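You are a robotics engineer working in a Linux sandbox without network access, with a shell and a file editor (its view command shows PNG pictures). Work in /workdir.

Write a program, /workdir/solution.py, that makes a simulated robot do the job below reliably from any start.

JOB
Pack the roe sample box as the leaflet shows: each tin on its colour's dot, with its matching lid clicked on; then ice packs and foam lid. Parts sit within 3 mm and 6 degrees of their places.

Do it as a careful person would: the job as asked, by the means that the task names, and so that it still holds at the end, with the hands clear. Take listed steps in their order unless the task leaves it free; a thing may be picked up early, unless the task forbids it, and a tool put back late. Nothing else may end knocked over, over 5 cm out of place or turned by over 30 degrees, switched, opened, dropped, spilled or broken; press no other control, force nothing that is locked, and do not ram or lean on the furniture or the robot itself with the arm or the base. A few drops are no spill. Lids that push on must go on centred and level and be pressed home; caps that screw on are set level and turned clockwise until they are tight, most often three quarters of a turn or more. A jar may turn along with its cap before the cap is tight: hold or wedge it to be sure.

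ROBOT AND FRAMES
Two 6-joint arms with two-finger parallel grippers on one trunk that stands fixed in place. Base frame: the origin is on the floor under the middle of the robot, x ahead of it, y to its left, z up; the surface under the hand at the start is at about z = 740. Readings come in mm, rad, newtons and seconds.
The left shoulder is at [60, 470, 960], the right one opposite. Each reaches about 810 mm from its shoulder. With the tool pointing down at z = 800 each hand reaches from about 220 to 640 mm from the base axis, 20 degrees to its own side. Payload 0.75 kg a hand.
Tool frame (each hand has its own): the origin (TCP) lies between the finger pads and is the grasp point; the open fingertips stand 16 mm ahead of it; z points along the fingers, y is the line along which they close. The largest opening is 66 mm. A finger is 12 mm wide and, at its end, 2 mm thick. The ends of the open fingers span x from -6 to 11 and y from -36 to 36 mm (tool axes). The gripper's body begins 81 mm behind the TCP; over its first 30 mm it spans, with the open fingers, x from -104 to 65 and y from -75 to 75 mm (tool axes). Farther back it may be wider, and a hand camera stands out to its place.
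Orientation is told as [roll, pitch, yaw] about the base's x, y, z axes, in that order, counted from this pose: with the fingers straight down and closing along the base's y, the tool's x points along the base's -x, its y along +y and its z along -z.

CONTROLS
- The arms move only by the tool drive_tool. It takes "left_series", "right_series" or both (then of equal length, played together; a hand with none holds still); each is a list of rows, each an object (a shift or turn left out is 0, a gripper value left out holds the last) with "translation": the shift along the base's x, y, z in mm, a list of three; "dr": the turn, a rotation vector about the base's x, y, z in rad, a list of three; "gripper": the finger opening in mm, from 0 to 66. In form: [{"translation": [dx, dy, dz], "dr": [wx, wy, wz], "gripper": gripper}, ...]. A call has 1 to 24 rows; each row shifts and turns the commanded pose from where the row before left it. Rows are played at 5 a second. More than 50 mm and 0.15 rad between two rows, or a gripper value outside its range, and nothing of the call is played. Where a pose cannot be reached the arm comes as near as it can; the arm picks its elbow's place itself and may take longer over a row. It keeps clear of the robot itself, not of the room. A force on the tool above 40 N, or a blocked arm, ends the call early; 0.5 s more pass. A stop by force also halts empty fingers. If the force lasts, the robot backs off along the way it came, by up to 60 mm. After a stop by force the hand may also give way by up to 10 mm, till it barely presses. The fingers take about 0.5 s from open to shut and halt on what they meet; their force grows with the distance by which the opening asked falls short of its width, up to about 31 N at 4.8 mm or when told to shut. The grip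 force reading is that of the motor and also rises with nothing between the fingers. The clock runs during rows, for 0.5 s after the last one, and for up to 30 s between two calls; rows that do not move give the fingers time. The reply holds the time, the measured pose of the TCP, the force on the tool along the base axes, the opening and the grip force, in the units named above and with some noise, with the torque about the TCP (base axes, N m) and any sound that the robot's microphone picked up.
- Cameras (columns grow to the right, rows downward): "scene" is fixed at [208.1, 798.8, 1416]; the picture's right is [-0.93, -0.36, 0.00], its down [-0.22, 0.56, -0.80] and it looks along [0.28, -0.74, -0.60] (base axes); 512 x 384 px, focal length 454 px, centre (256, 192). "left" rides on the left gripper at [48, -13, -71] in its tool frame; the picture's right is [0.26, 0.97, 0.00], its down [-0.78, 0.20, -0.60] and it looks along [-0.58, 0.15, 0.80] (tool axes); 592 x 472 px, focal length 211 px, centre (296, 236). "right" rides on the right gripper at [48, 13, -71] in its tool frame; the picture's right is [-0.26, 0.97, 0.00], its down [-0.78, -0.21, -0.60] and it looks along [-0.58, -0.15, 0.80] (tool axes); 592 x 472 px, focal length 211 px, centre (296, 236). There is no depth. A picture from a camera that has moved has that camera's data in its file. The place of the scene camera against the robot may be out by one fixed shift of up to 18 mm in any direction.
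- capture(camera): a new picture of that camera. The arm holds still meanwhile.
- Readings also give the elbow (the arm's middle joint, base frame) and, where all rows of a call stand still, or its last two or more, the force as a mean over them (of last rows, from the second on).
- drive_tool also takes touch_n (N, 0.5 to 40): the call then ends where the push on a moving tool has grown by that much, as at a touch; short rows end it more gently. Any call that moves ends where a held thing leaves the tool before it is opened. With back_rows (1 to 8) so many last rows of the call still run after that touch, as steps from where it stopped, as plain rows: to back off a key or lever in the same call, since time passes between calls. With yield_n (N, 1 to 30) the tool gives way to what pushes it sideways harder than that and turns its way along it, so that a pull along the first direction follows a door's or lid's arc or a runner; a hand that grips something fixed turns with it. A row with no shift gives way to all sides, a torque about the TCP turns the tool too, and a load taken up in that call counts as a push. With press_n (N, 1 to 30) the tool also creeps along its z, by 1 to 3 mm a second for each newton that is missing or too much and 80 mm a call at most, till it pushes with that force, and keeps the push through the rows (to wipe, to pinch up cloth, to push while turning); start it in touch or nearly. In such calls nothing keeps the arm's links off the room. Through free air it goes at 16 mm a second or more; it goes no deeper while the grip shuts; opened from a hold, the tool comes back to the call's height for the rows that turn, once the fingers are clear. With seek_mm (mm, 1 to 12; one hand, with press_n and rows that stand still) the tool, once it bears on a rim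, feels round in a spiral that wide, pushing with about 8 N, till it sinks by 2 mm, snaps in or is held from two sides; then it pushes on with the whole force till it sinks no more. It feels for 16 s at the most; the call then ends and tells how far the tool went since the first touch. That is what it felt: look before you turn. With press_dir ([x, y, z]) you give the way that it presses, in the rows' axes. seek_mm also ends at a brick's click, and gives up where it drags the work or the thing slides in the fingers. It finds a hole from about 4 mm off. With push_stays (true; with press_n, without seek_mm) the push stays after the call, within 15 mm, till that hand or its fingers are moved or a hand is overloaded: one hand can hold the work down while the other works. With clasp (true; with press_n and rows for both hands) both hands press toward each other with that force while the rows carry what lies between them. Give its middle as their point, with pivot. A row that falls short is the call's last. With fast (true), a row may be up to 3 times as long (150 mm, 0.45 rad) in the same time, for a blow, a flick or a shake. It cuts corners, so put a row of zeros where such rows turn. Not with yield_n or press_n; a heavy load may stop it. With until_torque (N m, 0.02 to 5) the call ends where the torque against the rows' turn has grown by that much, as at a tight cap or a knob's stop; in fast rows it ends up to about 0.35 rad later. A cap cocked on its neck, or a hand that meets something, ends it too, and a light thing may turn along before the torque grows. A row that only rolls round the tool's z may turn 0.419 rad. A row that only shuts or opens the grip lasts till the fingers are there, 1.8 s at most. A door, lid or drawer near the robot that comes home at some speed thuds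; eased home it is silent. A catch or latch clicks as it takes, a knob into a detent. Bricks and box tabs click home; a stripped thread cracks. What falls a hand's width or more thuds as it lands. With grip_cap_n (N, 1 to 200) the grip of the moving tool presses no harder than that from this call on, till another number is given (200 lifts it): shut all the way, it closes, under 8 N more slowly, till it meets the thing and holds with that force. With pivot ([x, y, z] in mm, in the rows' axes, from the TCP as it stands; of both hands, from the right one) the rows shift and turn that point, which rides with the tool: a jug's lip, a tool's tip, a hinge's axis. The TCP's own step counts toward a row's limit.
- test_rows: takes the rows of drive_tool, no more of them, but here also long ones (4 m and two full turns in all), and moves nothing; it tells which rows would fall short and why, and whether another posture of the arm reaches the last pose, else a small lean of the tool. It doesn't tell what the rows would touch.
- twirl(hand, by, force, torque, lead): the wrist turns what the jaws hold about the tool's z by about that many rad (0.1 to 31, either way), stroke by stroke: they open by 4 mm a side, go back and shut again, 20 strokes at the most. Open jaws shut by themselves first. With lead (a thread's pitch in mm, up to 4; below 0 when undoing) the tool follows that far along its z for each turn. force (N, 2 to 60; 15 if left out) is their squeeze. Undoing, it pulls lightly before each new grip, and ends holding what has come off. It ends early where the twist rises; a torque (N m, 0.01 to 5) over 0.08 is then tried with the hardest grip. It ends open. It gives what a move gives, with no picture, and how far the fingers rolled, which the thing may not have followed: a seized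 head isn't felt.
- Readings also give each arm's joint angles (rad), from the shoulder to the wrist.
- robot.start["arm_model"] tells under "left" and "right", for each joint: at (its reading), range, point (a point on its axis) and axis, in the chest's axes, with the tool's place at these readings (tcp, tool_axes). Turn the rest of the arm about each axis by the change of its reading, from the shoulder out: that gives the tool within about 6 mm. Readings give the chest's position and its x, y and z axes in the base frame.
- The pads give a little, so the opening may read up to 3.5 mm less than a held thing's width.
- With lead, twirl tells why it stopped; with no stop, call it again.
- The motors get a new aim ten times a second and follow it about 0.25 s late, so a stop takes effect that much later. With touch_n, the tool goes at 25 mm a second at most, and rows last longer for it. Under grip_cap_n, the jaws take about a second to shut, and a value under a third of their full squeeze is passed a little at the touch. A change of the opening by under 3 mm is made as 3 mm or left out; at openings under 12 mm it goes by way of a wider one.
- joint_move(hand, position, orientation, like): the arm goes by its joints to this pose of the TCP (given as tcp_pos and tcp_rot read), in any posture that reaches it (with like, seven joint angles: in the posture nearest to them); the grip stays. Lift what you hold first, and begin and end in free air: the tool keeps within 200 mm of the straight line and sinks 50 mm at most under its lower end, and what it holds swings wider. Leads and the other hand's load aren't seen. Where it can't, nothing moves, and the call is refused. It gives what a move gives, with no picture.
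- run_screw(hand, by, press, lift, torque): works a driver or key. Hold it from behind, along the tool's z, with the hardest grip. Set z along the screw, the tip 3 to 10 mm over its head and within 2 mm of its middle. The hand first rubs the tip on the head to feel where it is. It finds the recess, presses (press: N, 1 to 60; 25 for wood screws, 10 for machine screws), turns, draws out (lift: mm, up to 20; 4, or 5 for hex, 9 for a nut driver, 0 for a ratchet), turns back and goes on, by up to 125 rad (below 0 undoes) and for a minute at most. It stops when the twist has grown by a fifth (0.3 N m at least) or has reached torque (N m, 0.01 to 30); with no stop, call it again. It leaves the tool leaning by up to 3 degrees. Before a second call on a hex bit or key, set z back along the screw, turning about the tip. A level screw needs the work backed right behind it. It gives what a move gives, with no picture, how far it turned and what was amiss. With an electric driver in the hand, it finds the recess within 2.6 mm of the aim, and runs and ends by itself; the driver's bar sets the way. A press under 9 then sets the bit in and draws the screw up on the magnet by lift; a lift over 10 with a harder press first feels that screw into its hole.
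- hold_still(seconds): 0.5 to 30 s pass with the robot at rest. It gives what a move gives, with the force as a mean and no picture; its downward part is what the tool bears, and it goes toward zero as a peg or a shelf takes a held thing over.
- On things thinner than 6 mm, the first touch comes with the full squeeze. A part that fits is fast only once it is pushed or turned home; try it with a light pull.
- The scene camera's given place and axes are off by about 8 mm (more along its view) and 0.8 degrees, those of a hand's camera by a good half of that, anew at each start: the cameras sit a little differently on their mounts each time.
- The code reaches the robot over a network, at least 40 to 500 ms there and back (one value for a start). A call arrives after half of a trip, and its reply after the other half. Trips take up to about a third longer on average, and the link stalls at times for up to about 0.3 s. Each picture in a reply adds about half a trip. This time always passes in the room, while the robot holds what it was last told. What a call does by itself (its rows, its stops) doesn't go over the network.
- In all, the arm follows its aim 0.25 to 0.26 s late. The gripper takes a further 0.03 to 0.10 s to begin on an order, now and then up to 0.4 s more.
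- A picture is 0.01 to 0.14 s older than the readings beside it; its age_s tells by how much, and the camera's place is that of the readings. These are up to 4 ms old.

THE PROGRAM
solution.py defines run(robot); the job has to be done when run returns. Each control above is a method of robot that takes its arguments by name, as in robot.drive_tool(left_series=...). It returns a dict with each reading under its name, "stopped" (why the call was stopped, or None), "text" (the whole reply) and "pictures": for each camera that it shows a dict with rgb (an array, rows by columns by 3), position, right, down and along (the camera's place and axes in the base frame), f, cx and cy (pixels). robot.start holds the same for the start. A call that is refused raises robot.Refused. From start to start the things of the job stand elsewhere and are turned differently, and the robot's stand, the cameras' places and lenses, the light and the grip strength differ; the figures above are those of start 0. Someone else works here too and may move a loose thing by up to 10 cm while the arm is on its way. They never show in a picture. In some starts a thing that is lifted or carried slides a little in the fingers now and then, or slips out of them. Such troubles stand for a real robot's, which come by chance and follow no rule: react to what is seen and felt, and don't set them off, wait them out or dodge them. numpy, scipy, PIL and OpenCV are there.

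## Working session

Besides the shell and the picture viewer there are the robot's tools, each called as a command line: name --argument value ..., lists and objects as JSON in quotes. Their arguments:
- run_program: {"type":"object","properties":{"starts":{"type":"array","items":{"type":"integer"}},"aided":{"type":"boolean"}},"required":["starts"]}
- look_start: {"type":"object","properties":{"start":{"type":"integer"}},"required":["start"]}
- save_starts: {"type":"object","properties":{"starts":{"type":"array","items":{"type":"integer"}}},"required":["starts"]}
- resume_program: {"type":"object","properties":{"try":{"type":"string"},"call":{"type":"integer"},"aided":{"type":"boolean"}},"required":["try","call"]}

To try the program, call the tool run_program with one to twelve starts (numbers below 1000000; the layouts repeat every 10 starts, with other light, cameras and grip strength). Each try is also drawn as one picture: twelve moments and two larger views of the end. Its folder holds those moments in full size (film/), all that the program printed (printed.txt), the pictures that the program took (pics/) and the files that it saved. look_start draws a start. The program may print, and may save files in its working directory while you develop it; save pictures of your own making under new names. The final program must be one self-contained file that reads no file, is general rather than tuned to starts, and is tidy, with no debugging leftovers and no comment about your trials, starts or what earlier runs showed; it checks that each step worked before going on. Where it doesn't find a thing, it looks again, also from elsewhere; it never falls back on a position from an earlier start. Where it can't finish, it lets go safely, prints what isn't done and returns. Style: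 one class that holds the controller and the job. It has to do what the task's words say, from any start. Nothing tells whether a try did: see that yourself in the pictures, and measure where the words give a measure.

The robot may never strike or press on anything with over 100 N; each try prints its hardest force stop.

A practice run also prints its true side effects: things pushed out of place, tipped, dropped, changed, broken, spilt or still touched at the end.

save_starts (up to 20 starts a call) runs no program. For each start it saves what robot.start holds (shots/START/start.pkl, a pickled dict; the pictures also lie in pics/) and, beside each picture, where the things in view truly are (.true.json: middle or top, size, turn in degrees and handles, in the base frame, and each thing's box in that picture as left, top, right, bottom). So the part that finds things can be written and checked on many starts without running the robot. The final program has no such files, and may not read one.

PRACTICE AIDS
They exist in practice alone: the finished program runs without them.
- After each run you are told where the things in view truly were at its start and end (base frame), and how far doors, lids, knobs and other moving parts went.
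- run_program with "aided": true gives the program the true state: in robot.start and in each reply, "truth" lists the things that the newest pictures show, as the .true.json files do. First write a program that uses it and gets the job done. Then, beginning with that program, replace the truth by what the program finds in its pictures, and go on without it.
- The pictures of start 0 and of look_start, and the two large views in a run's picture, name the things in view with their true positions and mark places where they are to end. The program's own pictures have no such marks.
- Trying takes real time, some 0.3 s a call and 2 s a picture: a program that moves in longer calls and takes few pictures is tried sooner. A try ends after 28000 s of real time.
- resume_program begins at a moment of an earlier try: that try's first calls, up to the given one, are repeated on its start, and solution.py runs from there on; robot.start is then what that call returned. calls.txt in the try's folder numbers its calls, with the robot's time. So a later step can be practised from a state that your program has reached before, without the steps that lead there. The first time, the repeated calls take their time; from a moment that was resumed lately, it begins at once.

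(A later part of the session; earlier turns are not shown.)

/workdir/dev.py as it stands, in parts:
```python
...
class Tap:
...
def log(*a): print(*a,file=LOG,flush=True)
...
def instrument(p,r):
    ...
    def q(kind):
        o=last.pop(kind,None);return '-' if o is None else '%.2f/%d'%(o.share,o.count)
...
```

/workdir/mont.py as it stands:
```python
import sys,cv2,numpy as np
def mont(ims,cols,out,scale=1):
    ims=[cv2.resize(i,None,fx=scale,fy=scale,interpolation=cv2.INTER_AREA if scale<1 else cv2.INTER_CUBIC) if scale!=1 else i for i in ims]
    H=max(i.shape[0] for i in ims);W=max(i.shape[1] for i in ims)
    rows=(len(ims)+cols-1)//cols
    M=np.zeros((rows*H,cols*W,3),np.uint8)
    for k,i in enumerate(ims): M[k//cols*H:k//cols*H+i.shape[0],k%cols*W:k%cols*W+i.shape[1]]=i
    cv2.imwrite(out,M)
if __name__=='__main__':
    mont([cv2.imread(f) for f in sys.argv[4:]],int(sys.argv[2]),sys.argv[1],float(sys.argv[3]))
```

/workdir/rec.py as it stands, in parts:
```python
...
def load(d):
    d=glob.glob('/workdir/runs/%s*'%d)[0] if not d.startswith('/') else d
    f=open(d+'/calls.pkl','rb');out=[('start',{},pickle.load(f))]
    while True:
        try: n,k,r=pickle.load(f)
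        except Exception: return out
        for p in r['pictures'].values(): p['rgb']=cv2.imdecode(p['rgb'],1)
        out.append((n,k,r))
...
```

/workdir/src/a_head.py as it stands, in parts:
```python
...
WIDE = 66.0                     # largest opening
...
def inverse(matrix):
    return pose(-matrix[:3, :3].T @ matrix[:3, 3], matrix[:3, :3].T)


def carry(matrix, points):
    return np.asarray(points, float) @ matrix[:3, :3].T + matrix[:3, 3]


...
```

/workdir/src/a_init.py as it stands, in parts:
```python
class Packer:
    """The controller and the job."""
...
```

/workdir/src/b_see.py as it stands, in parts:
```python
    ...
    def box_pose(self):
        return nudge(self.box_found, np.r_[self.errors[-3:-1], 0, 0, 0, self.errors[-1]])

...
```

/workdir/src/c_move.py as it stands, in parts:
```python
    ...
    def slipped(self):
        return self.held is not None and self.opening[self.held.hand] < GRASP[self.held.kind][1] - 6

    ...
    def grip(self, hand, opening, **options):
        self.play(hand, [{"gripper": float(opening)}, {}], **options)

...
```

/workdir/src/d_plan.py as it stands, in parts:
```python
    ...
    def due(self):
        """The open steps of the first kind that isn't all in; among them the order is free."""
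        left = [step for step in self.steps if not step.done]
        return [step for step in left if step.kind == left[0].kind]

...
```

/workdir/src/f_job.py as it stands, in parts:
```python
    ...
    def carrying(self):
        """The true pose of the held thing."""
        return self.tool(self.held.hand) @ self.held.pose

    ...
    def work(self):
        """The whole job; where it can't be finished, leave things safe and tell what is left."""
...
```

View /workdir/runs/021_start24/film.png

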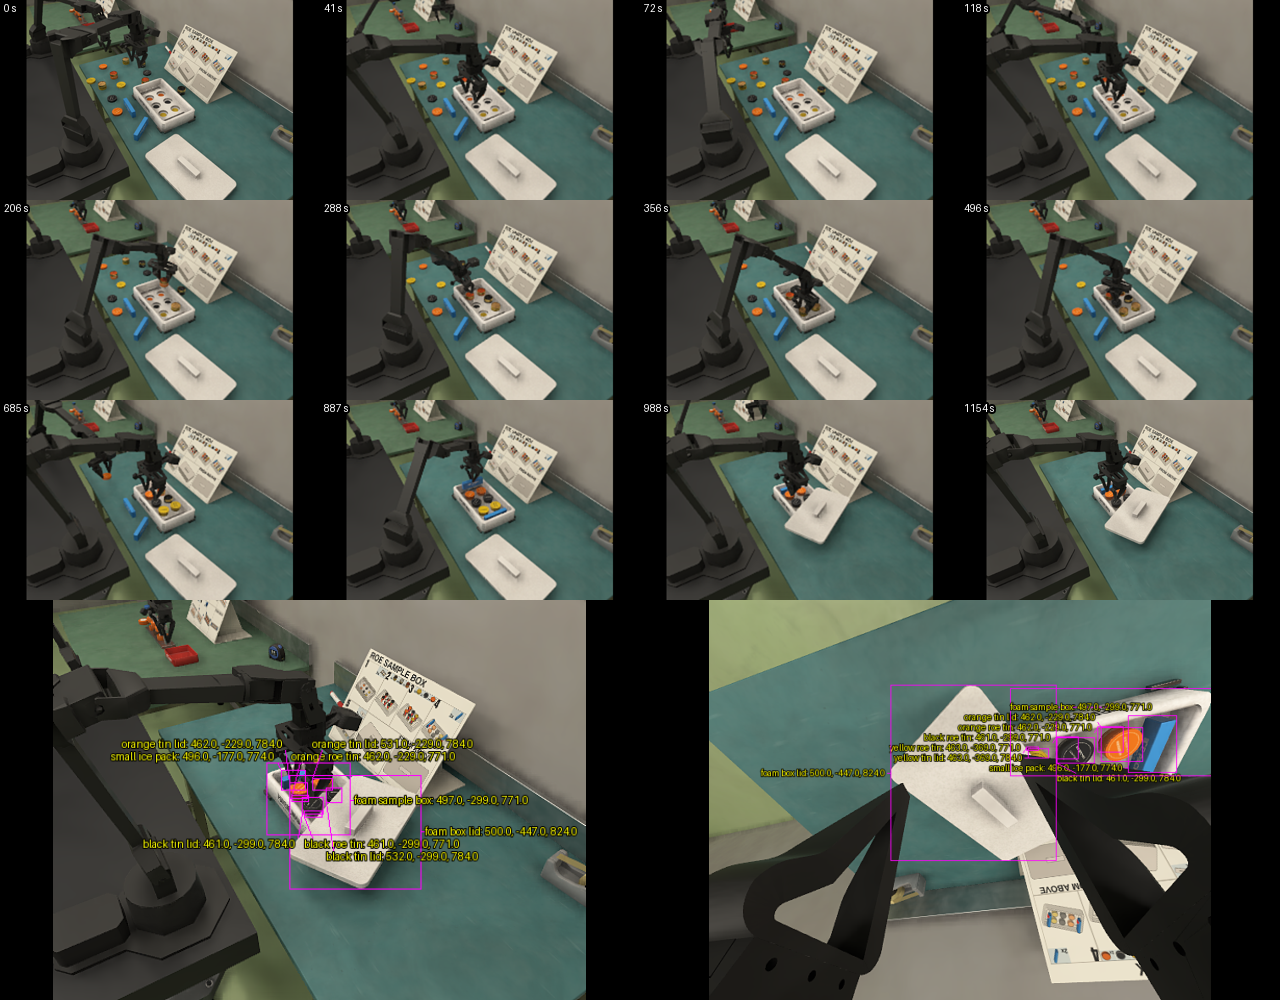

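```bash
cd /workdir && cat cl.py && python3 cl.py 021_start24 276 281 | cut -c1-300 && python3 cl.py 021_start24 675 679 | cut -c1-300; cat rec.py
```

```text
import sys,pickle,glob,numpy as np
f=open(glob.glob('/workdir/runs/%s*'%sys.argv[1])[0]+'/calls.pkl','rb');pickle.load(f);a,b=int(sys.argv[2]),int(sys.argv[3])
for i in range(1,b+1):
    n,k,r=pickle.load(f)
    if i<a: continue
    if n=='capture': print(i,n,k);continue
    h=[x for x in('left','right') if x+'_series' in k][0];R=k[h+'_series']
    print(i,h,len(R),'sum',np.sum([x.get('translation',[0,0,0]) for x in R],0).round(),{x:y for x,y in k.items() if 'series' not in x},'t',r['time'],r[h+'_tcp_pos'],'op',r[h+'_opening'],r[h+'_grip_force'],'F',r[h+'_wrist_force'],r['stopped'],[l for l in r['text'].split('\n') if 'heard' in l])
276 right 2 sum [ -1.   0. -10.] {} t 411.0 [310.0, -38.1, 790.9] op 65.9 0.0 F [1.3, 1.9, 4.2] None []
277 right 2 sum [  0.  -1. -10.] {} t 411.9 [309.6, -37.7, 780.9] op 65.9 0.1 F [2.2, 2.9, 4.7] None []
278 right 1 sum [ 0. -1. -3.] {} t 412.7 [309.4, -38.3, 777.7] op 65.9 0.0 F [2.5, 2.6, 4.9] None []
279 right 2 sum [0 0 0] {'grip_cap_n': 200} t 414.4 [309.2, -38.5, 777.3] op 44.5 31.9 F [-0.8, 0.2, 5.8] None []
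280 right 17 sum [ 172. -269.  101.] {} t 417.3 [367.6, -92.5, 864.6] op 0.0 25.7 F [3.7, 4.7, 1.0] stopped in row 9 (right hand): the held thing left the tool; the commanded pose is now the measured one []
281 right 10 sum [-2. 29. 29.] {} t 419.9 [367.2, -66.6, 896.2] op 0.0 25.2 F [-9.8, -13.9, -2.0] None []
675 right 1 sum [ 1. -0. -3.] {} t 929.0 [385.6, -685.1, 784.3] op 56.1 0.1 F [0.0, 0.4, 5.4] None []
676 right 2 sum [0 0 0] {'grip_cap_n': 9} t 932.0 [385.8, -685.3, 783.9] op 25.2 6.8 F [0.9, -0.6, 4.7] None []
677 right 24 sum [ 98. 148. 103.] {} t 937.5 [481.4, -537.3, 881.5] op 25.2 6.7 F [-12.7, 1.3, -1.0] None []
678 right 24 sum [ 12. 257.  11.] {} t 941.5 [507.3, -418.3, 886.2] op 0.0 0.2 F [8.5, 1.6, 1.6] stopped in row 12 (right hand): the held thing left the tool; the commanded pose is now the measured one []
679 right 6 sum [21. 21. 17.] {} t 943.4 [524.9, -401.8, 894.4] op 0.0 0.0 F [-1.6, -0.2, -4.3] None []
import pickle,sys,cv2,numpy as np,glob
from mont import mont
def load(d):
    d=glob.glob('/workdir/runs/%s*'%d)[0] if not d.startswith('/') else d
    f=open(d+'/calls.pkl','rb');out=[('start',{},pickle.load(f))]
    while True:
        try: n,k,r=pickle.load(f)
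        except Exception: return out
        for p in r['pictures'].values(): p['rgb']=cv2.imdecode(p['rgb'],1)
        out.append((n,k,r))
if __name__=='__main__':
    C=load(sys.argv[1]);ims=[]
    for n in map(int,sys.argv[4:]):
        while C[n][0]!='capture': n-=1
        im=np.ascontiguousarray(list(C[n][2]['pictures'].values())[0]['rgb'][:340,60:520,::-1] if sys.argv[3][0]=='c' else list(C[n][2]['pictures'].values())[0]['rgb'][...,::-1]);cv2.putText(im,str(n),(4,20),0,.7,(255,0,255),2);ims.append(im)
    mont(ims,int(sys.argv[2]),'/workdir/v/a.png',float(sys.argv[3].lstrip('c')))
```

```bash
cd /workdir && cat build.py && cat o2.py && python3 - <<'E'
import json,glob
f=glob.glob('/workdir/shots/*/pics/*scene*.true.json')[0]
T=json.load(open(f));T=T['things'] if isinstance(T,dict) else T
for t in T[:40]: print({k:v for k,v in t.items() if k!='box'})
E
```

```text
import sys,glob
def source(dev=True):
    s=''.join(open(f).read() for f in sorted(glob.glob('/workdir/src/*.py')));k="spread, good.mean(), good.sum(), shown.mean()\n";assert s.count(k)==1
    return s.replace(k,k+"            result.pixels, result.good, result.edges, result.res = pixels, good, edges[shown], np.where(strong, offsets - slopes @ change, np.nan)\n") if dev else s
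if __name__=='__main__':
    open('/workdir/solution.py','w').write(source(len(sys.argv)>1)+''.join('\n\n'+open(f).read() for f in sys.argv[1:]))
# replay only the survey of a recorded run; keep state and views
from t5 import *
def calls(d,N):
    f=open(glob.glob('/workdir/runs/%s*'%d)[0]+'/calls.pkl','rb');out=[('start',{},pickle.load(f))]
    for i in range(N):
        n,k,r=pickle.load(f)
        for p in r['pictures'].values(): p['rgb']=cv2.imdecode(p['rgb'],1)
        out.append((n,k,r))
    return out
class Replay:
    def __init__(s,C): s.C=C;s.start=C[0][2];s.i=0;s.last=s.start
    def drive_tool(s,**k):
        if s.C[s.i+1][0]=='drive_tool': s.i+=1;s.last=s.C[s.i][2]
        return s.last
    def capture(s,camera):
        s.i+=1
        while s.C[s.i][0]!='capture' or s.C[s.i][1]['camera']!=camera: s.i+=1
        return s.C[s.i][2]
def survey(d):
    p=Packer(Replay(calls(d,100)));V=[];f=p.take_stock;p.take_stock=lambda v:(V.append(v),f(v));p.survey(0.0);del p.take_stock
    return p,V
def save(p,name): pickle.dump({k:v for k,v in vars(p).items() if k not in('robot','reply')},open('/workdir/v/st_%s.pkl'%name,'wb'))
def state(name):
    p=Packer.__new__(Packer);vars(p).update(pickle.load(open('/workdir/v/st_%s.pkl'%name,'rb')));p.steps=p.list_steps();return p
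RUNS={0:'015_start0',1:'016_start1',2:'016_start2',3:'016_start3',4:'015_start4',5:'016_start5',6:'016_start6',7:'015_start7',8:'012_start8',9:'016_start9'}
if __name__=='__main__':
    ims=[]
    for n in map(int,sys.argv[1:]):
        p,V=survey(RUNS[n]);report(p,n);save(p,n)
        im=themap(p).copy();m=p.table[::-1,::-1];im[m&(im==[120,0,0]).all(2)]=(255,160,0);e=m^cv2.erode(m.astype(np.uint8),np.ones((3,3))).astype(bool);im[e]=(0,0,255);ims.append(im)
        cv2.imwrite('v/map_%d.png'%n,im)
{'name': 'orange roe tin', 'centre': [567.0, 360.0, 757.0], 'size': [46.0, 46.0, 34.0], 'yaw': -89.0, 'tilt': 0, 'foot_top_z': [740.0, 774.0]}
{'name': 'orange roe tin', 'centre': [643.0, 422.0, 757.0], 'size': [46.0, 46.0, 34.0], 'yaw': -177.0, 'tilt': 0, 'foot_top_z': [740.0, 774.0]}
{'name': 'black roe tin', 'centre': [495.0, 331.0, 757.0], 'size': [46.0, 46.0, 34.0], 'yaw': 146.0, 'tilt': 0, 'foot_top_z': [740.0, 774.0]}
{'name': 'black roe tin', 'centre': [731.0, 272.0, 757.0], 'size': [46.0, 46.0, 34.0], 'yaw': -8.0, 'tilt': 0, 'foot_top_z': [740.0, 774.0]}
{'name': 'yellow roe tin', 'centre': [564.0, 471.0, 757.0], 'size': [46.0, 46.0, 34.0], 'yaw': 108.0, 'tilt': 0, 'foot_top_z': [740.0, 774.0]}
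{'name': 'yellow roe tin', 'centre': [301.0, 168.0, 757.0], 'size': [46.0, 46.0, 34.0], 'yaw': -118.0, 'tilt': 0, 'foot_top_z': [740.0, 774.0]}
{'name': 'small ice pack', 'centre': [275.0, -104.0, 760.0], 'size': [120.0, 20.0, 40.0], 'yaw': 105.0, 'tilt': 0, 'foot_top_z': [740.0, 780.0]}
{'name': 'small ice pack', 'centre': [623.0, 6.0, 760.0], 'size': [120.0, 20.0, 40.0], 'yaw': -85.0, 'tilt': 0, 'foot_top_z': [740.0, 780.0]}
{'name': 'foam box lid', 'centre': [458.0, -408.0, 762.0], 'size': [326.0, 186.0, 44.0], 'yaw': -131.0, 'tilt': 0, 'foot_top_z': [740.0, 784.0]}
{'name': 'orange tin lid', 'centre': [310.0, 293.0, 746.0], 'size': [53.0, 53.0, 12.0], 'yaw': 178.0, 'tilt': 0, 'foot_top_z': [740.0, 752.0]}
{'name': 'orange tin lid', 'centre': [329.0, 63.0, 746.0], 'size': [53.0, 53.0, 12.0], 'yaw': 107.0, 'tilt': 0, 'foot_top_z': [740.0, 752.0]}
{'name': 'black tin lid', 'centre': [350.0, 421.0, 746.0], 'size': [53.0, 53.0, 12.0], 'yaw': -12.0, 'tilt': 0, 'foot_top_z': [740.0, 752.0]}
{'name': 'black tin lid', 'centre': [400.0, 239.0, 746.0], 'size': [53.0, 53.0, 12.0], 'yaw': -98.0, 'tilt': 0, 'foot_top_z': [740.0, 752.0]}
{'name': 'yellow tin lid', 'centre': [488.0, 207.0, 746.0], 'size': [53.0, 53.0, 12.0], 'yaw': 84.0, 'tilt': 0, 'foot_top_z': [740.0, 752.0]}
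{'name': 'yellow tin lid', 'centre': [403.0, 339.0, 746.0], 'size': [53.0, 53.0, 12.0], 'yaw': -21.0, 'tilt': 0, 'foot_top_z': [740.0, 752.0]}
{'name': 'foam sample box', 'centre': [495.0, 0.0, 771.0], 'size': [326.0, 186.0, 62.0], 'yaw': -90.0, 'tilt': 0, 'foot_top_z': [740.0, 802.0]}
```

```bash
cd /workdir && cat > slip.py <<'E'
def snapshot(p,name):
    import types,gzip
    pickle.dump({k:v for k,v in vars(p).items() if k not in('robot','reply','grid') and not isinstance(v,types.FunctionType)},gzip.open(name+'.pkl.gz','wb',1))
def inject(p,r,chance,far=520,once=False):
    """practice only: open the fingers somewhere on the way"""
    rng=np.random.default_rng(int(abs(r.start['pictures']['scene']['position'][0])*1000)+SEED);st={'left':None,'n':0,'done':set()}
    tk=p.take
    def take(hand,thing,*a,**k):
        st['left']=None;o=tk(hand,thing,*a,**k)
        key=sum(s.done for s in p.steps)
        if rng.random()<chance[thing.kind] and not(once and key in st['done']): st['left']=rng.uniform(25,far)
        return o
    p.take=take
    class Slippy:
        Refused=r.Refused;start=r.start
        def __getattr__(s,n): return getattr(r,n)
        def drive_tool(s,**k):
            if p.held is None or st['left'] is None or len(k)>1: return r.drive_tool(**k)
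            key,=k;rows=k[key]
            for i,row in enumerate(rows):
                st['left']-=np.linalg.norm(row.get('translation',[0,0,0]))
                if st['left']<0 and len(rows)>3:
                    st['left']=None;st['done'].add(sum(s.done for s in p.steps))
                    rows=rows[:i]+[{**row,'gripper':min(66.,p.opening[p.held.hand]+14)}]+rows[i+1:i+3]
                    r.drive_tool(**{key:rows});rep=r.drive_tool(**{key:[{'gripper':0.},{}]})
                    log(r.n,'INJECT',p.held.kind,p.held.colour,'lift/row',i)
                    st['n']+=1
                    return {**rep,'stopped':'the held thing left the tool'}
            return r.drive_tool(**k)
    p.robot=Slippy();return st
SEED=0
E
cat > x7.py <<'E'
def run(robot):
    import traceback
    r=Tap(robot);p=Packer(r);instrument(p,r);st=inject(p,r,dict(tin=.55,lid=.55,pack=.8,cover=1))
    g=p.go_on;NM={'tin':'roe tin','lid':'tin lid','pack':'pack','cover':'box lid'}
    def go_on(go):
        if not(p.steps and p.slipped()): return g(go)
        held=p.held;at=p.carrying();snapshot(p,'snap_%d'%r.n);n0=r.n;hand=held.hand
        p.held=None;p.grip(hand,WIDE);p.look(hand);p.held=held;p.opening[hand]=0
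        T=[]
        lk=p.look
        def look(h):
            v=lk(h);t=r.last.get('truth') or [];T.extend(t['things'] if isinstance(t,dict) else t);return v
        p.look=look
        try: g(go)
        finally: p.look=lk
        C=[t for t in T if NM[held.kind] in t['name'] and (held.colour or '') in t['name']]
        known=[(p.box_pose()@s.seat)[:2,3] for s in p.steps if s.done and s.kind==held.kind]
        C=[t for t in C if all(np.linalg.norm(t['centre'][:2]-k)>8 for k in known) or t['tilt']>3]
        m=min(C,key=lambda t:np.linalg.norm(t['centre'][:2]-at[:2,3])) if C else None
        ok=m and m['tilt']<3 and m['foot_top_z'][0]<741
        print('DROP',n0,held.kind,'from',at[:3,3].round(),'inbox',carry(inverse(p.box_pose()),at[:3,3]).round(),'->',m and (m['centre'],m['tilt'],m['foot_top_z'],'d%.0f'%np.linalg.norm(m['centre'][:2]-at[:2,3])),'OK' if ok else 'BAD')
        if not ok:
            s=[s for s in p.due() if s.colour==held.colour][0]
            p.steps=[x for x in p.steps if not(x is s or s.kind=='tin' and (x.seat[:2,3]==s.seat[:2,3]).all())]
            if all(x.done for x in p.steps): raise LookupError('end')
    p.go_on=go_on
    try: p.work()
    except Exception as e: log(traceback.format_exc());print(r.n,repr(e))
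    print(r.n,'done',sum(s.done for s in p.steps))
E
python3 build.py dev.py slip.py x7.py && python3 -c "import solution"
```

```text
(no output)
```

run_program --starts '[30,31,32,33,34,37]' --aided true

```text
start 30: the program ran to its end; ended at 684 s after 442 calls; force stops 1, the hardest at 45 N; side effects: rb tin2 is still touched; picture: runs/022_start30/film.png
truly, at the start (base frame, mm): orange roe tin middle [610.0, 222.0, 757.0], turned -104.0 degrees; orange roe tin middle [347.0, -46.0, 757.0], turned 19.0 degrees; black roe tin middle [518.0, 229.0, 757.0], turned 9.0 degrees; black roe tin middle [571.0, 125.0, 757.0], turned -61.0 degrees; yellow roe tin middle [627.0, 322.0, 757.0], turned 77.0 degrees; yellow roe tin middle [294.0, 214.0, 757.0], turned -66.0 degrees; small ice pack middle [431.0, 148.0, 760.0], turned -162.0 degrees; small ice pack middle [316.0, -174.0, 760.0], turned -153.0 degrees; foam box lid middle [526.0, -493.0, 762.0], turned -19.0 degrees; orange tin lid middle [480.0, 311.0, 746.0], turned 82.0 degrees; orange tin lid middle [640.0, 421.0, 746.0], turned 80.0 degrees; black tin lid middle [383.0, 262.0, 746.0], turned 75.0 degrees; black tin lid middle [265.0, -90.0, 746.0], turned -14.0 degrees; yellow tin lid middle [307.0, 79.0, 746.0], turned 115.0 degrees; yellow tin lid middle [400.0, 353.0, 746.0], turned -64.0 degrees; foam sample box middle [495.0, -100.0, 771.0], turned -90.0 degrees
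truly, at the end (base frame, mm): orange roe tin middle [529.0, -28.0, 770.0], turned -149.0 degrees; orange roe tin middle [459.0, -27.0, 770.0], turned 19.0 degrees; black roe tin middle [332.0, -395.0, 765.0], turned -12.0 degrees; black roe tin middle [571.0, 125.0, 757.0], turned -61.0 degrees; yellow roe tin middle [381.0, -60.0, 763.0], turned 94.0 degrees; yellow roe tin middle [458.0, -97.0, 770.0], turned 64.0 degrees; small ice pack middle [431.0, 148.0, 760.0], turned -162.0 degrees; small ice pack middle [316.0, -174.0, 760.0], turned -153.0 degrees; foam box lid middle [526.0, -493.0, 762.0], turned -19.0 degrees; orange tin lid middle [480.0, 311.0, 746.0], turned 82.0 degrees; orange tin lid middle [640.0, 421.0, 746.0], turned 80.0 degrees; black tin lid middle [383.0, 262.0, 746.0], turned 75.0 degrees; black tin lid middle [265.0, -90.0, 746.0], turned -14.0 degrees; yellow tin lid middle [307.0, 79.0, 746.0], turned 115.0 degrees; yellow tin lid middle [400.0, 353.0, 746.0], turned -64.0 degrees; foam sample box middle [493.0, -98.0, 770.0], turned -90.0 degrees
DROP 153 tin from [ 524. -133.  835.] inbox [31. 32. 95.] -> ([474.0, -109.0, 783.0], 180, [766.0, 800.0], 'd55') BAD
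DROP 195 tin from [ 471. -116.  831.] inbox [ 14. -21.  91.] -> ([474.0, -109.0, 783.0], 180, [766.0, 800.0], 'd7') BAD
DROP 217 tin from [516. 226. 831.] inbox [-328.   25.   91.] -> ([518.0, 228.0, 757.0], 0, [740.0, 774.0], 'd3') OK
DROP 237 tin from [309. -18. 830.] inbox [ -84. -183.   90.] -> ([344.0, 7.0, 757.0], 0, [740.0, 774.0], 'd43') OK
Not packed: black tin, black tin, orange tin lid, orange tin lid, black tin lid, black tin lid, ice pack, ice pack, foam lid (the table was not felt)
442 done 2

start 31: the program ran to its end; ended at 1347 s after 852 calls; force stops 0; side effects: none; picture: runs/022_start31/film.png
truly, at the start (base frame, mm): orange roe tin middle [572.0, 336.0, 757.0], turned 36.0 degrees; orange roe tin middle [504.0, 60.0, 757.0], turned 20.0 degrees; black roe tin middle [404.0, 102.0, 757.0], turned 63.0 degrees; black roe tin middle [649.0, 134.0, 757.0], turned 110.0 degrees; yellow roe tin middle [462.0, 242.0, 757.0], turned 40.0 degrees; yellow roe tin middle [296.0, -46.0, 757.0], turned -145.0 degrees; small ice pack middle [323.0, -147.0, 760.0], turned -169.0 degrees; small ice pack middle [317.0, -228.0, 760.0], turned -26.0 degrees; foam box lid middle [447.0, -585.0, 762.0], turned 19.0 degrees; orange tin lid middle [274.0, 302.0, 746.0], turned 173.0 degrees; orange tin lid middle [727.0, 253.0, 746.0], turned -35.0 degrees; black tin lid middle [312.0, 210.0, 746.0], turned 11.0 degrees; black tin lid middle [301.0, 88.0, 746.0], turned -60.0 degrees; yellow tin lid middle [477.0, 371.0, 746.0], turned 169.0 degrees; yellow tin lid middle [546.0, 170.0, 746.0], turned 146.0 degrees; foam sample box middle [495.0, -150.0, 771.0], turned -90.0 degrees
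truly, at the end (base frame, mm): orange roe tin middle [531.0, -81.0, 771.0], turned -58.0 degrees; orange roe tin middle [488.0, -29.0, 786.0], turned 33.0 degrees; black roe tin middle [531.0, -152.0, 771.0], turned 35.0 degrees; black roe tin middle [461.0, -151.0, 771.0], turned 85.0 degrees; yellow roe tin middle [547.0, -219.0, 783.0], turned -127.0 degrees; yellow roe tin middle [461.0, -222.0, 771.0], turned -178.0 degrees; small ice pack middle [497.0, -273.0, 774.0], turned 180.0 degrees; small ice pack middle [465.0, -86.0, 786.0], turned 121.0 degrees; foam box lid middle [501.0, -370.0, 808.0], turned 53.0 degrees; orange tin lid middle [274.0, 302.0, 746.0], turned 173.0 degrees; orange tin lid middle [531.0, -81.0, 784.0], turned -64.0 degrees; black tin lid middle [461.0, -151.0, 784.0], turned 42.0 degrees; black tin lid middle [531.0, -152.0, 784.0], turned -89.0 degrees; yellow tin lid middle [477.0, 371.0, 746.0], turned 169.0 degrees; yellow tin lid middle [461.0, -222.0, 784.0], turned 85.0 degrees; foam sample box middle [496.0, -151.0, 771.0], turned -90.0 degrees
DROP 121 tin from [463.  25. 825.] inbox [-176.  -33.   85.] -> ([403.0, 100.0, 757.0], 0, [740.0, 774.0], 'd96') OK
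DROP 174 tin from [524. -41. 831.] inbox [-111.   28.   91.] -> ([516.0, 7.0, 819.0], 0, [802.0, 836.0], 'd49') BAD
DROP 196 tin from [591. 103. 829.] inbox [-254.   96.   89.] -> ([575.0, 168.0, 757.0], 0, [740.0, 774.0], 'd67') OK
DROP 306 tin from [ 529. -207.  830.] inbox [57. 33. 90.] -> ([546.0, -217.0, 783.0], 0, [766.0, 800.0], 'd19') BAD
DROP 327 tin from [310. -80. 827.] inbox [ -72. -186.   87.] -> ([350.0, -66.0, 757.0], 0, [740.0, 774.0], 'd42') OK
DROP 380 lid from [304.  87. 807.] inbox [-239. -190.   67.] -> ([303.0, 85.0, 746.0], 0, [740.0, 752.0], 'd2') OK
DROP 544 lid from [ 386. -106.  831.] inbox [ -47. -111.   91.] -> ([300.0, -47.0, 746.0], 0, [740.0, 752.0], 'd105') OK
DROP 634 pack from [498. -55. 822.] inbox [-98.   1.  82.] -> ([465.0, -86.0, 786.0], 0, [766.0, 806.0], 'd46') BAD
DROP 661 cover from [ 450. -586.  816.] inbox [433. -48.  76.] -> ([444.0, -583.0, 762.0], 0, [740.0, 784.0], 'd6') OK
DROP 752 cover from [ 525. -384.  839.] inbox [231.  27.  99.] -> ([520.0, -474.0, 762.0], 0, [740.0, 784.0], 'd90') OK
DROP 843 cover from [ 492. -266.  862.] inbox [113.  -5. 122.] -> ([501.0, -370.0, 808.0], 17, [732.0, 884.0], 'd105') BAD
Not packed: everything (end)
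852 done 9

start 32: the program ran to its end; ended at 1059 s after 678 calls; force stops 0; side effects: none; picture: runs/022_start32/film.png
truly, at the start (base frame, mm): orange roe tin middle [620.0, 255.0, 757.0], turned -94.0 degrees; orange roe tin middle [541.0, 172.0, 757.0], turned -134.0 degrees; black roe tin middle [466.0, 371.0, 757.0], turned -11.0 degrees; black roe tin middle [698.0, 242.0, 757.0], turned 52.0 degrees; yellow roe tin middle [534.0, 282.0, 757.0], turned 138.0 degrees; yellow roe tin middle [447.0, 177.0, 757.0], turned 24.0 degrees; small ice pack middle [308.0, -111.0, 760.0], turned -74.0 degrees; small ice pack middle [401.0, -167.0, 760.0], turned 112.0 degrees; foam box lid middle [482.0, -496.0, 762.0], turned -146.0 degrees; orange tin lid middle [364.0, 310.0, 746.0], turned -122.0 degrees; orange tin lid middle [383.0, 23.0, 746.0], turned -105.0 degrees; black tin lid middle [639.0, 405.0, 746.0], turned -14.0 degrees; black tin lid middle [330.0, 143.0, 746.0], turned 87.0 degrees; yellow tin lid middle [447.0, 465.0, 746.0], turned -172.0 degrees; yellow tin lid middle [448.0, 265.0, 746.0], turned -86.0 degrees; foam sample box middle [545.0, -50.0, 771.0], turned -90.0 degrees
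truly, at the end (base frame, mm): black roe tin middle [512.0, -49.0, 771.0], turned -99.0 degrees; small ice pack middle [355.0, -109.0, 760.0], turned -99.0 degrees; small ice pack middle [398.0, -170.0, 760.0], turned 114.0 degrees; foam box lid middle [482.0, -496.0, 762.0], turned -146.0 degrees; orange tin lid middle [582.0, 20.0, 784.0], turned 147.0 degrees; orange tin lid middle [511.0, 20.0, 785.0], turned -78.0 degrees; black tin lid middle [639.0, 405.0, 746.0], turned -14.0 degrees; black tin lid middle [582.0, -49.0, 784.0], turned 71.0 degrees; yellow tin lid middle [447.0, 465.0, 746.0], turned -172.0 degrees; yellow tin lid middle [582.0, -119.0, 785.0], turned -144.0 degrees
DROP 196 tin from [417.  61. 831.] inbox [-111. -129.   91.] -> ([478.0, 140.0, 763.0], 19, [739.0, 788.0], 'd100') BAD
DROP 249 tin from [526. -57. 831.] inbox [  7. -21.  91.] -> ([467.0, -39.0, 819.0], 0, [802.0, 836.0], 'd62') BAD
DROP 496 pack from [ 308. -108.  813.] inbox [  60. -239.   73.] -> ([306.0, -113.0, 760.0], 0, [740.0, 780.0], 'd5') OK
DROP 518 pack from [ 406. -110.  832.] inbox [  62. -141.   92.] -> ([355.0, -109.0, 760.0], 0, [740.0, 780.0], 'd51') OK
DROP 540 pack from [ 402. -164.  812.] inbox [ 116. -145.   72.] -> ([398.0, -170.0, 760.0], 0, [740.0, 780.0], 'd7') OK
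Not packed: ice pack, ice pack, foam lid (none was found within reach)
678 done 8

start 33: the program ran to its end; ended at 729 s after 404 calls; force stops 1, the hardest at 40 N; side effects: none; picture: runs/022_start33/film.png
truly, at the start (base frame, mm): orange roe tin middle [567.0, 360.0, 757.0], turned -89.0 degrees; orange roe tin middle [643.0, 422.0, 757.0], turned -177.0 degrees; black roe tin middle [495.0, 331.0, 757.0], turned 146.0 degrees; black roe tin middle [731.0, 272.0, 757.0], turned -8.0 degrees; yellow roe tin middle [564.0, 471.0, 757.0], turned 108.0 degrees; yellow roe tin middle [301.0, 168.0, 757.0], turned -118.0 degrees; small ice pack middle [275.0, -104.0, 760.0], turned 105.0 degrees; small ice pack middle [623.0, 6.0, 760.0], turned -85.0 degrees; foam box lid middle [458.0, -408.0, 762.0], turned -131.0 degrees; orange tin lid middle [310.0, 293.0, 746.0], turned 178.0 degrees; orange tin lid middle [329.0, 63.0, 746.0], turned 107.0 degrees; black tin lid middle [350.0, 421.0, 746.0], turned -12.0 degrees; black tin lid middle [400.0, 239.0, 746.0], turned -98.0 degrees; yellow tin lid middle [488.0, 207.0, 746.0], turned 84.0 degrees; yellow tin lid middle [403.0, 339.0, 746.0], turned -21.0 degrees; foam sample box middle [495.0, 0.0, 771.0], turned -90.0 degrees
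truly, at the end (base frame, mm): orange roe tin middle [531.0, 72.0, 771.0], turned 140.0 degrees; black roe tin middle [506.0, 124.0, 785.0], turned -113.0 degrees; black roe tin middle [530.0, 2.0, 771.0], turned 15.0 degrees; yellow roe tin middle [675.0, 191.0, 757.0], turned 29.0 degrees; yellow roe tin middle [474.0, 22.0, 782.0], turned -161.0 degrees; small ice pack middle [275.0, -104.0, 760.0], turned 105.0 degrees; small ice pack middle [623.0, 6.0, 760.0], turned -85.0 degrees; foam box lid middle [458.0, -408.0, 762.0], turned -131.0 degrees; orange tin lid middle [310.0, 293.0, 746.0], turned 178.0 degrees; orange tin lid middle [458.0, 76.0, 790.0], turned 115.0 degrees; black tin lid middle [350.0, 421.0, 746.0], turned -12.0 degrees; black tin lid middle [400.0, 239.0, 746.0], turned -98.0 degrees; yellow tin lid middle [488.0, 207.0, 746.0], turned 84.0 degrees; yellow tin lid middle [403.0, 339.0, 746.0], turned -21.0 degrees
DROP 118 tin from [641. 421. 790.] inbox [-423.  147.   50.] -> ([643.0, 422.0, 757.0], 0, [740.0, 774.0], 'd3') OK
DROP 180 tin from [471.   4. 830.] inbox [ -4. -20.  90.] -> ([504.0, 122.0, 786.0], 117, [758.0, 815.0], 'd123') BAD
DROP 203 tin from [525. -52. 828.] inbox [51. 34. 88.] -> ([493.0, 1.0, 783.0], 0, [766.0, 800.0], 'd62') BAD
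DROP 295 tin from [595.  72. 826.] inbox [-72. 104.  86.] -> ([471.0, 28.0, 783.0], 0, [766.0, 800.0], 'd132') BAD
Not packed: orange tin lid, orange tin lid, black tin lid, ice pack, ice pack, foam lid (it does not show in its seat)
404 done 3

start 34: the program ran to its end; ended at 940 s after 636 calls; force stops 0; side effects: none; picture: runs/022_start34/film.png
truly, at the start (base frame, mm): orange roe tin middle [379.0, 84.0, 757.0], turned -77.0 degrees; orange roe tin middle [514.0, -76.0, 757.0], turned -81.0 degrees; black roe tin middle [589.0, 115.0, 757.0], turned -47.0 degrees; black roe tin middle [647.0, -255.0, 757.0], turned -20.0 degrees; yellow roe tin middle [281.0, 15.0, 757.0], turned 66.0 degrees; yellow roe tin middle [512.0, 206.0, 757.0], turned -132.0 degrees; small ice pack middle [337.0, -240.0, 760.0], turned -93.0 degrees; small ice pack middle [324.0, -401.0, 760.0], turned 39.0 degrees; foam box lid middle [386.0, -681.0, 762.0], turned -80.0 degrees; orange tin lid middle [360.0, 231.0, 746.0], turned 153.0 degrees; orange tin lid middle [276.0, -226.0, 746.0], turned -164.0 degrees; black tin lid middle [575.0, 19.0, 746.0], turned 25.0 degrees; black tin lid middle [291.0, -112.0, 746.0], turned 61.0 degrees; yellow tin lid middle [243.0, 112.0, 746.0], turned -52.0 degrees; yellow tin lid middle [383.0, -19.0, 746.0], turned 120.0 degrees; foam sample box middle [495.0, -300.0, 771.0], turned -90.0 degrees
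truly, at the end (base frame, mm): orange roe tin middle [531.0, -230.0, 771.0], turned -110.0 degrees; orange roe tin middle [460.0, -230.0, 771.0], turned -125.0 degrees; black roe tin middle [459.0, -300.0, 771.0], turned -41.0 degrees; black roe tin middle [530.0, -300.0, 771.0], turned 9.0 degrees; yellow roe tin middle [441.0, -170.0, 788.0], turned -3.0 degrees; yellow roe tin middle [433.0, -82.0, 757.0], turned 177.0 degrees; small ice pack middle [495.0, -422.0, 774.0], turned 180.0 degrees; small ice pack middle [324.0, -363.0, 750.0], turned 55.0 degrees; foam box lid middle [499.0, -418.0, 825.0], turned 41.0 degrees; orange tin lid middle [367.0, -137.0, 746.0], turned -146.0 degrees; orange tin lid middle [460.0, -230.0, 785.0], turned -152.0 degrees; black tin lid middle [536.0, -278.0, 786.0], turned -44.0 degrees; black tin lid middle [459.0, -300.0, 784.0], turned 31.0 degrees; yellow tin lid middle [243.0, 112.0, 746.0], turned -52.0 degrees; yellow tin lid middle [383.0, -19.0, 746.0], turned 120.0 degrees; foam sample box middle [495.0, -299.0, 771.0], turned -90.0 degrees
DROP 94 tin from [311.  -4. 827.] inbox [-297. -186.   87.] -> ([276.0, -1.0, 757.0], 0, [740.0, 774.0], 'd35') OK
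DROP 114 tin from [278.  -2. 812.] inbox [-299. -219.   72.] -> ([273.0, -6.0, 757.0], 0, [740.0, 774.0], 'd7') OK
DROP 135 tin from [ 449. -248.  831.] inbox [-54. -47.  91.] -> ([405.0, -152.0, 819.0], 0, [802.0, 836.0], 'd105') BAD
DROP 242 tin from [288. -21. 831.] inbox [-278. -211.   91.] -> ([341.0, 14.0, 757.0], 0, [740.0, 774.0], 'd64') OK
DROP 264 tin from [ 489. -173.  829.] inbox [-129.   -8.   89.] -> ([405.0, -152.0, 819.0], 0, [802.0, 836.0], 'd87') BAD
DROP 307 tin from [ 435. -194.  830.] inbox [-107.  -62.   90.] -> ([379.0, -111.0, 757.0], 0, [740.0, 774.0], 'd100') OK
DROP 499 lid from [ 535. -289.  819.] inbox [-12.  39.  79.] -> ([536.0, -280.0, 786.0], 35, [760.0, 812.0], 'd9') BAD
DROP 545 lid from [ 504. -185.  835.] inbox [-116.    8.   95.] -> ([367.0, -137.0, 746.0], 180, [740.0, 752.0], 'd146') BAD
DROP 567 pack from [ 475. -405.  831.] inbox [104. -20.  91.] -> ([324.0, -363.0, 750.0], 90, [740.0, 760.0], 'd157') BAD
DROP 627 cover from [ 502. -387.  845.] inbox [ 86.   7. 105.] -> ([499.0, -418.0, 825.0], 1, [800.0, 850.0], 'd31') BAD
Not packed: everything (end)
636 done 7

start 37: the program ran to its end; ended at 1388 s after 907 calls; force stops 0; side effects: none; picture: runs/022_start37/film.png
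truly, at the start (base frame, mm): orange roe tin middle [537.0, 337.0, 757.0], turned -99.0 degrees; orange roe tin middle [578.0, 252.0, 757.0], turned 177.0 degrees; black roe tin middle [504.0, 166.0, 757.0], turned -141.0 degrees; black roe tin middle [678.0, 144.0, 757.0], turned -114.0 degrees; yellow roe tin middle [638.0, 327.0, 757.0], turned -164.0 degrees; yellow roe tin middle [424.0, 468.0, 757.0], turned -125.0 degrees; small ice pack middle [319.0, 120.0, 760.0], turned 176.0 degrees; small ice pack middle [320.0, -68.0, 760.0], turned 79.0 degrees; foam box lid middle [449.0, -442.0, 762.0], turned 123.0 degrees; orange tin lid middle [375.0, 260.0, 746.0], turned 103.0 degrees; orange tin lid middle [425.0, 181.0, 746.0], turned -9.0 degrees; black tin lid middle [457.0, 338.0, 746.0], turned -83.0 degrees; black tin lid middle [287.0, 196.0, 746.0], turned -51.0 degrees; yellow tin lid middle [303.0, 374.0, 746.0], turned -180.0 degrees; yellow tin lid middle [575.0, 423.0, 746.0], turned 135.0 degrees; foam sample box middle [495.0, -50.0, 771.0], turned -90.0 degrees
truly, at the end (base frame, mm): orange roe tin middle [586.0, 262.0, 762.0], turned -83.0 degrees; black roe tin middle [536.0, 69.0, 783.0], turned 174.0 degrees; yellow roe tin middle [532.0, -119.0, 771.0], turned 137.0 degrees; small ice pack middle [520.0, 133.0, 760.0], turned 180.0 degrees; small ice pack middle [498.0, -171.0, 774.0], turned 0.0 degrees; foam box lid middle [490.0, -41.0, 832.0], turned 90.0 degrees; orange tin lid middle [375.0, 260.0, 746.0], turned 103.0 degrees; orange tin lid middle [667.0, 151.0, 746.0], turned -151.0 degrees; black tin lid middle [532.0, -49.0, 785.0], turned 9.0 degrees; black tin lid middle [287.0, 196.0, 746.0], turned -51.0 degrees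; yellow tin lid middle [303.0, 374.0, 746.0], turned -180.0 degrees
DROP 92 tin from [586. 244. 829.] inbox [-302.   84.   89.] -> ([576.0, 254.0, 757.0], 0, [740.0, 774.0], 'd14') OK
DROP 112 tin from [495.  45. 830.] inbox [-102.   -4.   90.] -> ([580.0, 259.0, 762.0], 92, [733.0, 792.0], 'd230') BAD
DROP 133 tin from [546. 328. 831.] inbox [-385.   43.   91.] -> ([535.0, 338.0, 757.0], 0, [740.0, 774.0], 'd15') OK
DROP 154 tin from [549.  55. 831.] inbox [-112.   49.   91.] -> ([557.0, 157.0, 757.0], 0, [740.0, 774.0], 'd103') OK
DROP 232 tin from [683. 135. 825.] inbox [-194.  181.   85.] -> ([673.0, 147.0, 757.0], 0, [740.0, 774.0], 'd16') OK
DROP 253 tin from [477. -53. 831.] inbox [ -2. -22.  91.] -> ([530.0, -48.0, 771.0], 0, [754.0, 788.0], 'd54') BAD
DROP 297 tin from [ 459. -110.  829.] inbox [ 55. -39.  89.] -> ([414.0, -54.0, 819.0], 0, [802.0, 836.0], 'd72') BAD
DROP 319 tin from [448. 321. 830.] inbox [-376.  -57.   90.] -> ([435.0, 419.0, 757.0], 0, [740.0, 774.0], 'd99') OK
DROP 421 lid from [552.  23. 836.] inbox [-80.  52.  96.] -> ([667.0, 151.0, 746.0], 180, [740.0, 752.0], 'd172') BAD
DROP 443 lid from [496. 279. 832.] inbox [-335.   -8.   92.] -> ([463.0, 351.0, 746.0], 0, [740.0, 752.0], 'd79') OK
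DROP 465 lid from [539. 176. 831.] inbox [-232.   37.   91.] -> ([515.0, 251.0, 746.0], 0, [740.0, 752.0], 'd79') OK
DROP 616 lid from [511. -92. 837.] inbox [36. 11. 97.] -> ([486.0, -21.0, 772.0], 180, [766.0, 778.0], 'd75') BAD
DROP 702 pack from [514. 102. 833.] inbox [-159.   11.   93.] -> ([524.0, 189.0, 760.0], 0, [740.0, 780.0], 'd88') OK
DROP 724 pack from [496.  50. 832.] inbox [-107.   -6.   92.] -> ([515.0, 143.0, 760.0], 0, [740.0, 780.0], 'd95') OK
DROP 774 pack from [504.  69. 831.] inbox [-126.    2.   91.] -> ([520.0, 133.0, 760.0], 45, [739.0, 781.0], 'd66') BAD
DROP 803 cover from [ 494. -355.  837.] inbox [298.  -2.  97.] -> ([466.0, -411.0, 762.0], 0, [740.0, 784.0], 'd63') OK
DROP 897 cover from [496. -53. 828.] inbox [-4. -4. 88.] -> ([490.0, -41.0, 832.0], 6, [794.0, 871.0], 'd14') BAD
Not packed: everything (end)
907 done 5
```

```bash
cd /workdir && cat > sv.py <<'E'
# pictures after each injected slip
import sys,glob,re,pickle,cv2,numpy as np
from mont import mont
def drops(pref):
    out=[]
    for d in sorted(glob.glob('/workdir/runs/%s*'%pref)):
        for l in open(d+'/printed.txt'):
            if l.startswith('DROP'): out.append((d,int(l.split()[1]),l.split()[2],l.split()[-1],eval(l.split('->')[1].rsplit(' ',1)[0])))
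    return out
_c={}
def calls(d):
    if d not in _c:
        _c.clear();f=open(d+'/calls.pkl','rb');out=[('start',{},pickle.load(f))]
        while True:
            try: out.append(pickle.load(f))
            except Exception: break
        _c[d]=out
    return _c[d]
def pics(d,n,m=14):
    C=calls(d);out=[]
    for i in range(n+1,min(n+m,len(C))):
        if C[i][0]=='capture':
            h=C[i][1]['camera'];p=dict(C[i][2]['pictures'][h]);p['rgb']=cv2.imdecode(p['rgb'],1);out.append((i,h,p,C[i][2]))
    return out[:4]
if __name__=='__main__':
    ims=[]
    for d,n,kind,ok,t in drops(sys.argv[1]):
        if ok=='OK': continue
        best=None
        for i,h,p,r in pics(d,n):
            T=r['truth'];T=T['things'] if isinstance(T,dict) else T
            for x in T:
                if np.linalg.norm(np.subtract(x['centre'],t[0]))<3:
                    b=[v for k,v in x.items() if 'box' in k][0];b=b[h] if isinstance(b,dict) else b
                    a=(b[2]-b[0])*(b[3]-b[1])*(1 if (b[1]+b[3])/2<200 else .3)
                    if best is None or a>best[0]: best=(a,b,p['rgb'])
        if best:
            _,b,im=best;c=int((b[0]+b[2])/2),int((b[1]+b[3])/2);s=55 if kind in('tin','lid') else 80 if kind=='pack' else 170
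            cr=cv2.resize(cv2.getRectSubPix(im,(2*s,2*s),c),(220,220),interpolation=cv2.INTER_CUBIC)[...,::-1].copy()
            cv2.putText(cr,'%s %d %s t%d'%(d[-2:],n,kind,t[1]),(3,14),0,.5,(255,0,255),1);ims.append(cr)
    mont(ims,6,'/workdir/v/a.png',1)
E
python3 sv.py 022; python3 - <<'E'
import glob,pickle
for d in sorted(glob.glob('/workdir/runs/022*')):
    f=open(d+'/calls.pkl','rb');pickle.load(f);i=0
    while True:
        try: n,k,r=pickle.load(f)
        except Exception: break
        i+=1
        if r.get('stopped'): print(d[-7:],i,r['stopped'][:100])
E
```

```text
start30 266 stopped in row 5 (right hand): the force on the tool passed its limit at 45 N (the readings are from
start31 231 stopped in row 3 (left hand): it sank and bears again, or is held from two sides; the commanded pose
start32 149 stopped in row 3 (left hand): it sank and bears again, or is held from two sides; the commanded pose
start32 305 stopped in row 3 (right hand): it sank and bears again, or is held from two sides; the commanded pos
start33 233 stopped in row 4 (left hand): the force on the tool passed its limit at 40 N (the readings are from 
start33 395 stopped in row 3 (left hand): it sank and bears again, or is held from two sides; the commanded pose
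start37 566 stopped in row 3 (left hand): it sank and bears again, or is held from two sides; the commanded poseTraceback (most recent call last):
  File "/workdir/sv.py", line 34, in <module>
    b=[v for k,v in x.items() if 'box' in k][0];b=b[h] if isinstance(b,dict) else b
      ~~~~~~~~~~~~~~~~~~~~~~~~~~~~~~~~~~~~~~^^^
IndexError: list index out of range
```

```bash
cd /workdir && python3 - <<'E'
import re
s=open('sv.py').read()
s=s.replace("""b=[v for k,v in x.items() if 'box' in k][0];b=b[h] if isinstance(b,dict) else b
                    a=(b[2]-b[0])*(b[3]-b[1])*(1 if (b[1]+b[3])/2<200 else .3)""","""q=np.array([p['right'],p['down'],p['along']])@(np.array(x['centre'])-p['position']);u=q[:2]/q[2]*p['f']+[p['cx'],p['cy']];b=[*u,*u]
                    a=(1 if u[1]<200 else .3)/q[2]*(30<u[0]<560 and u[1]>15)""")
open('sv.py','w').write(s)
E
python3 sv.py 022 && echo ok
```

```text
ok
```

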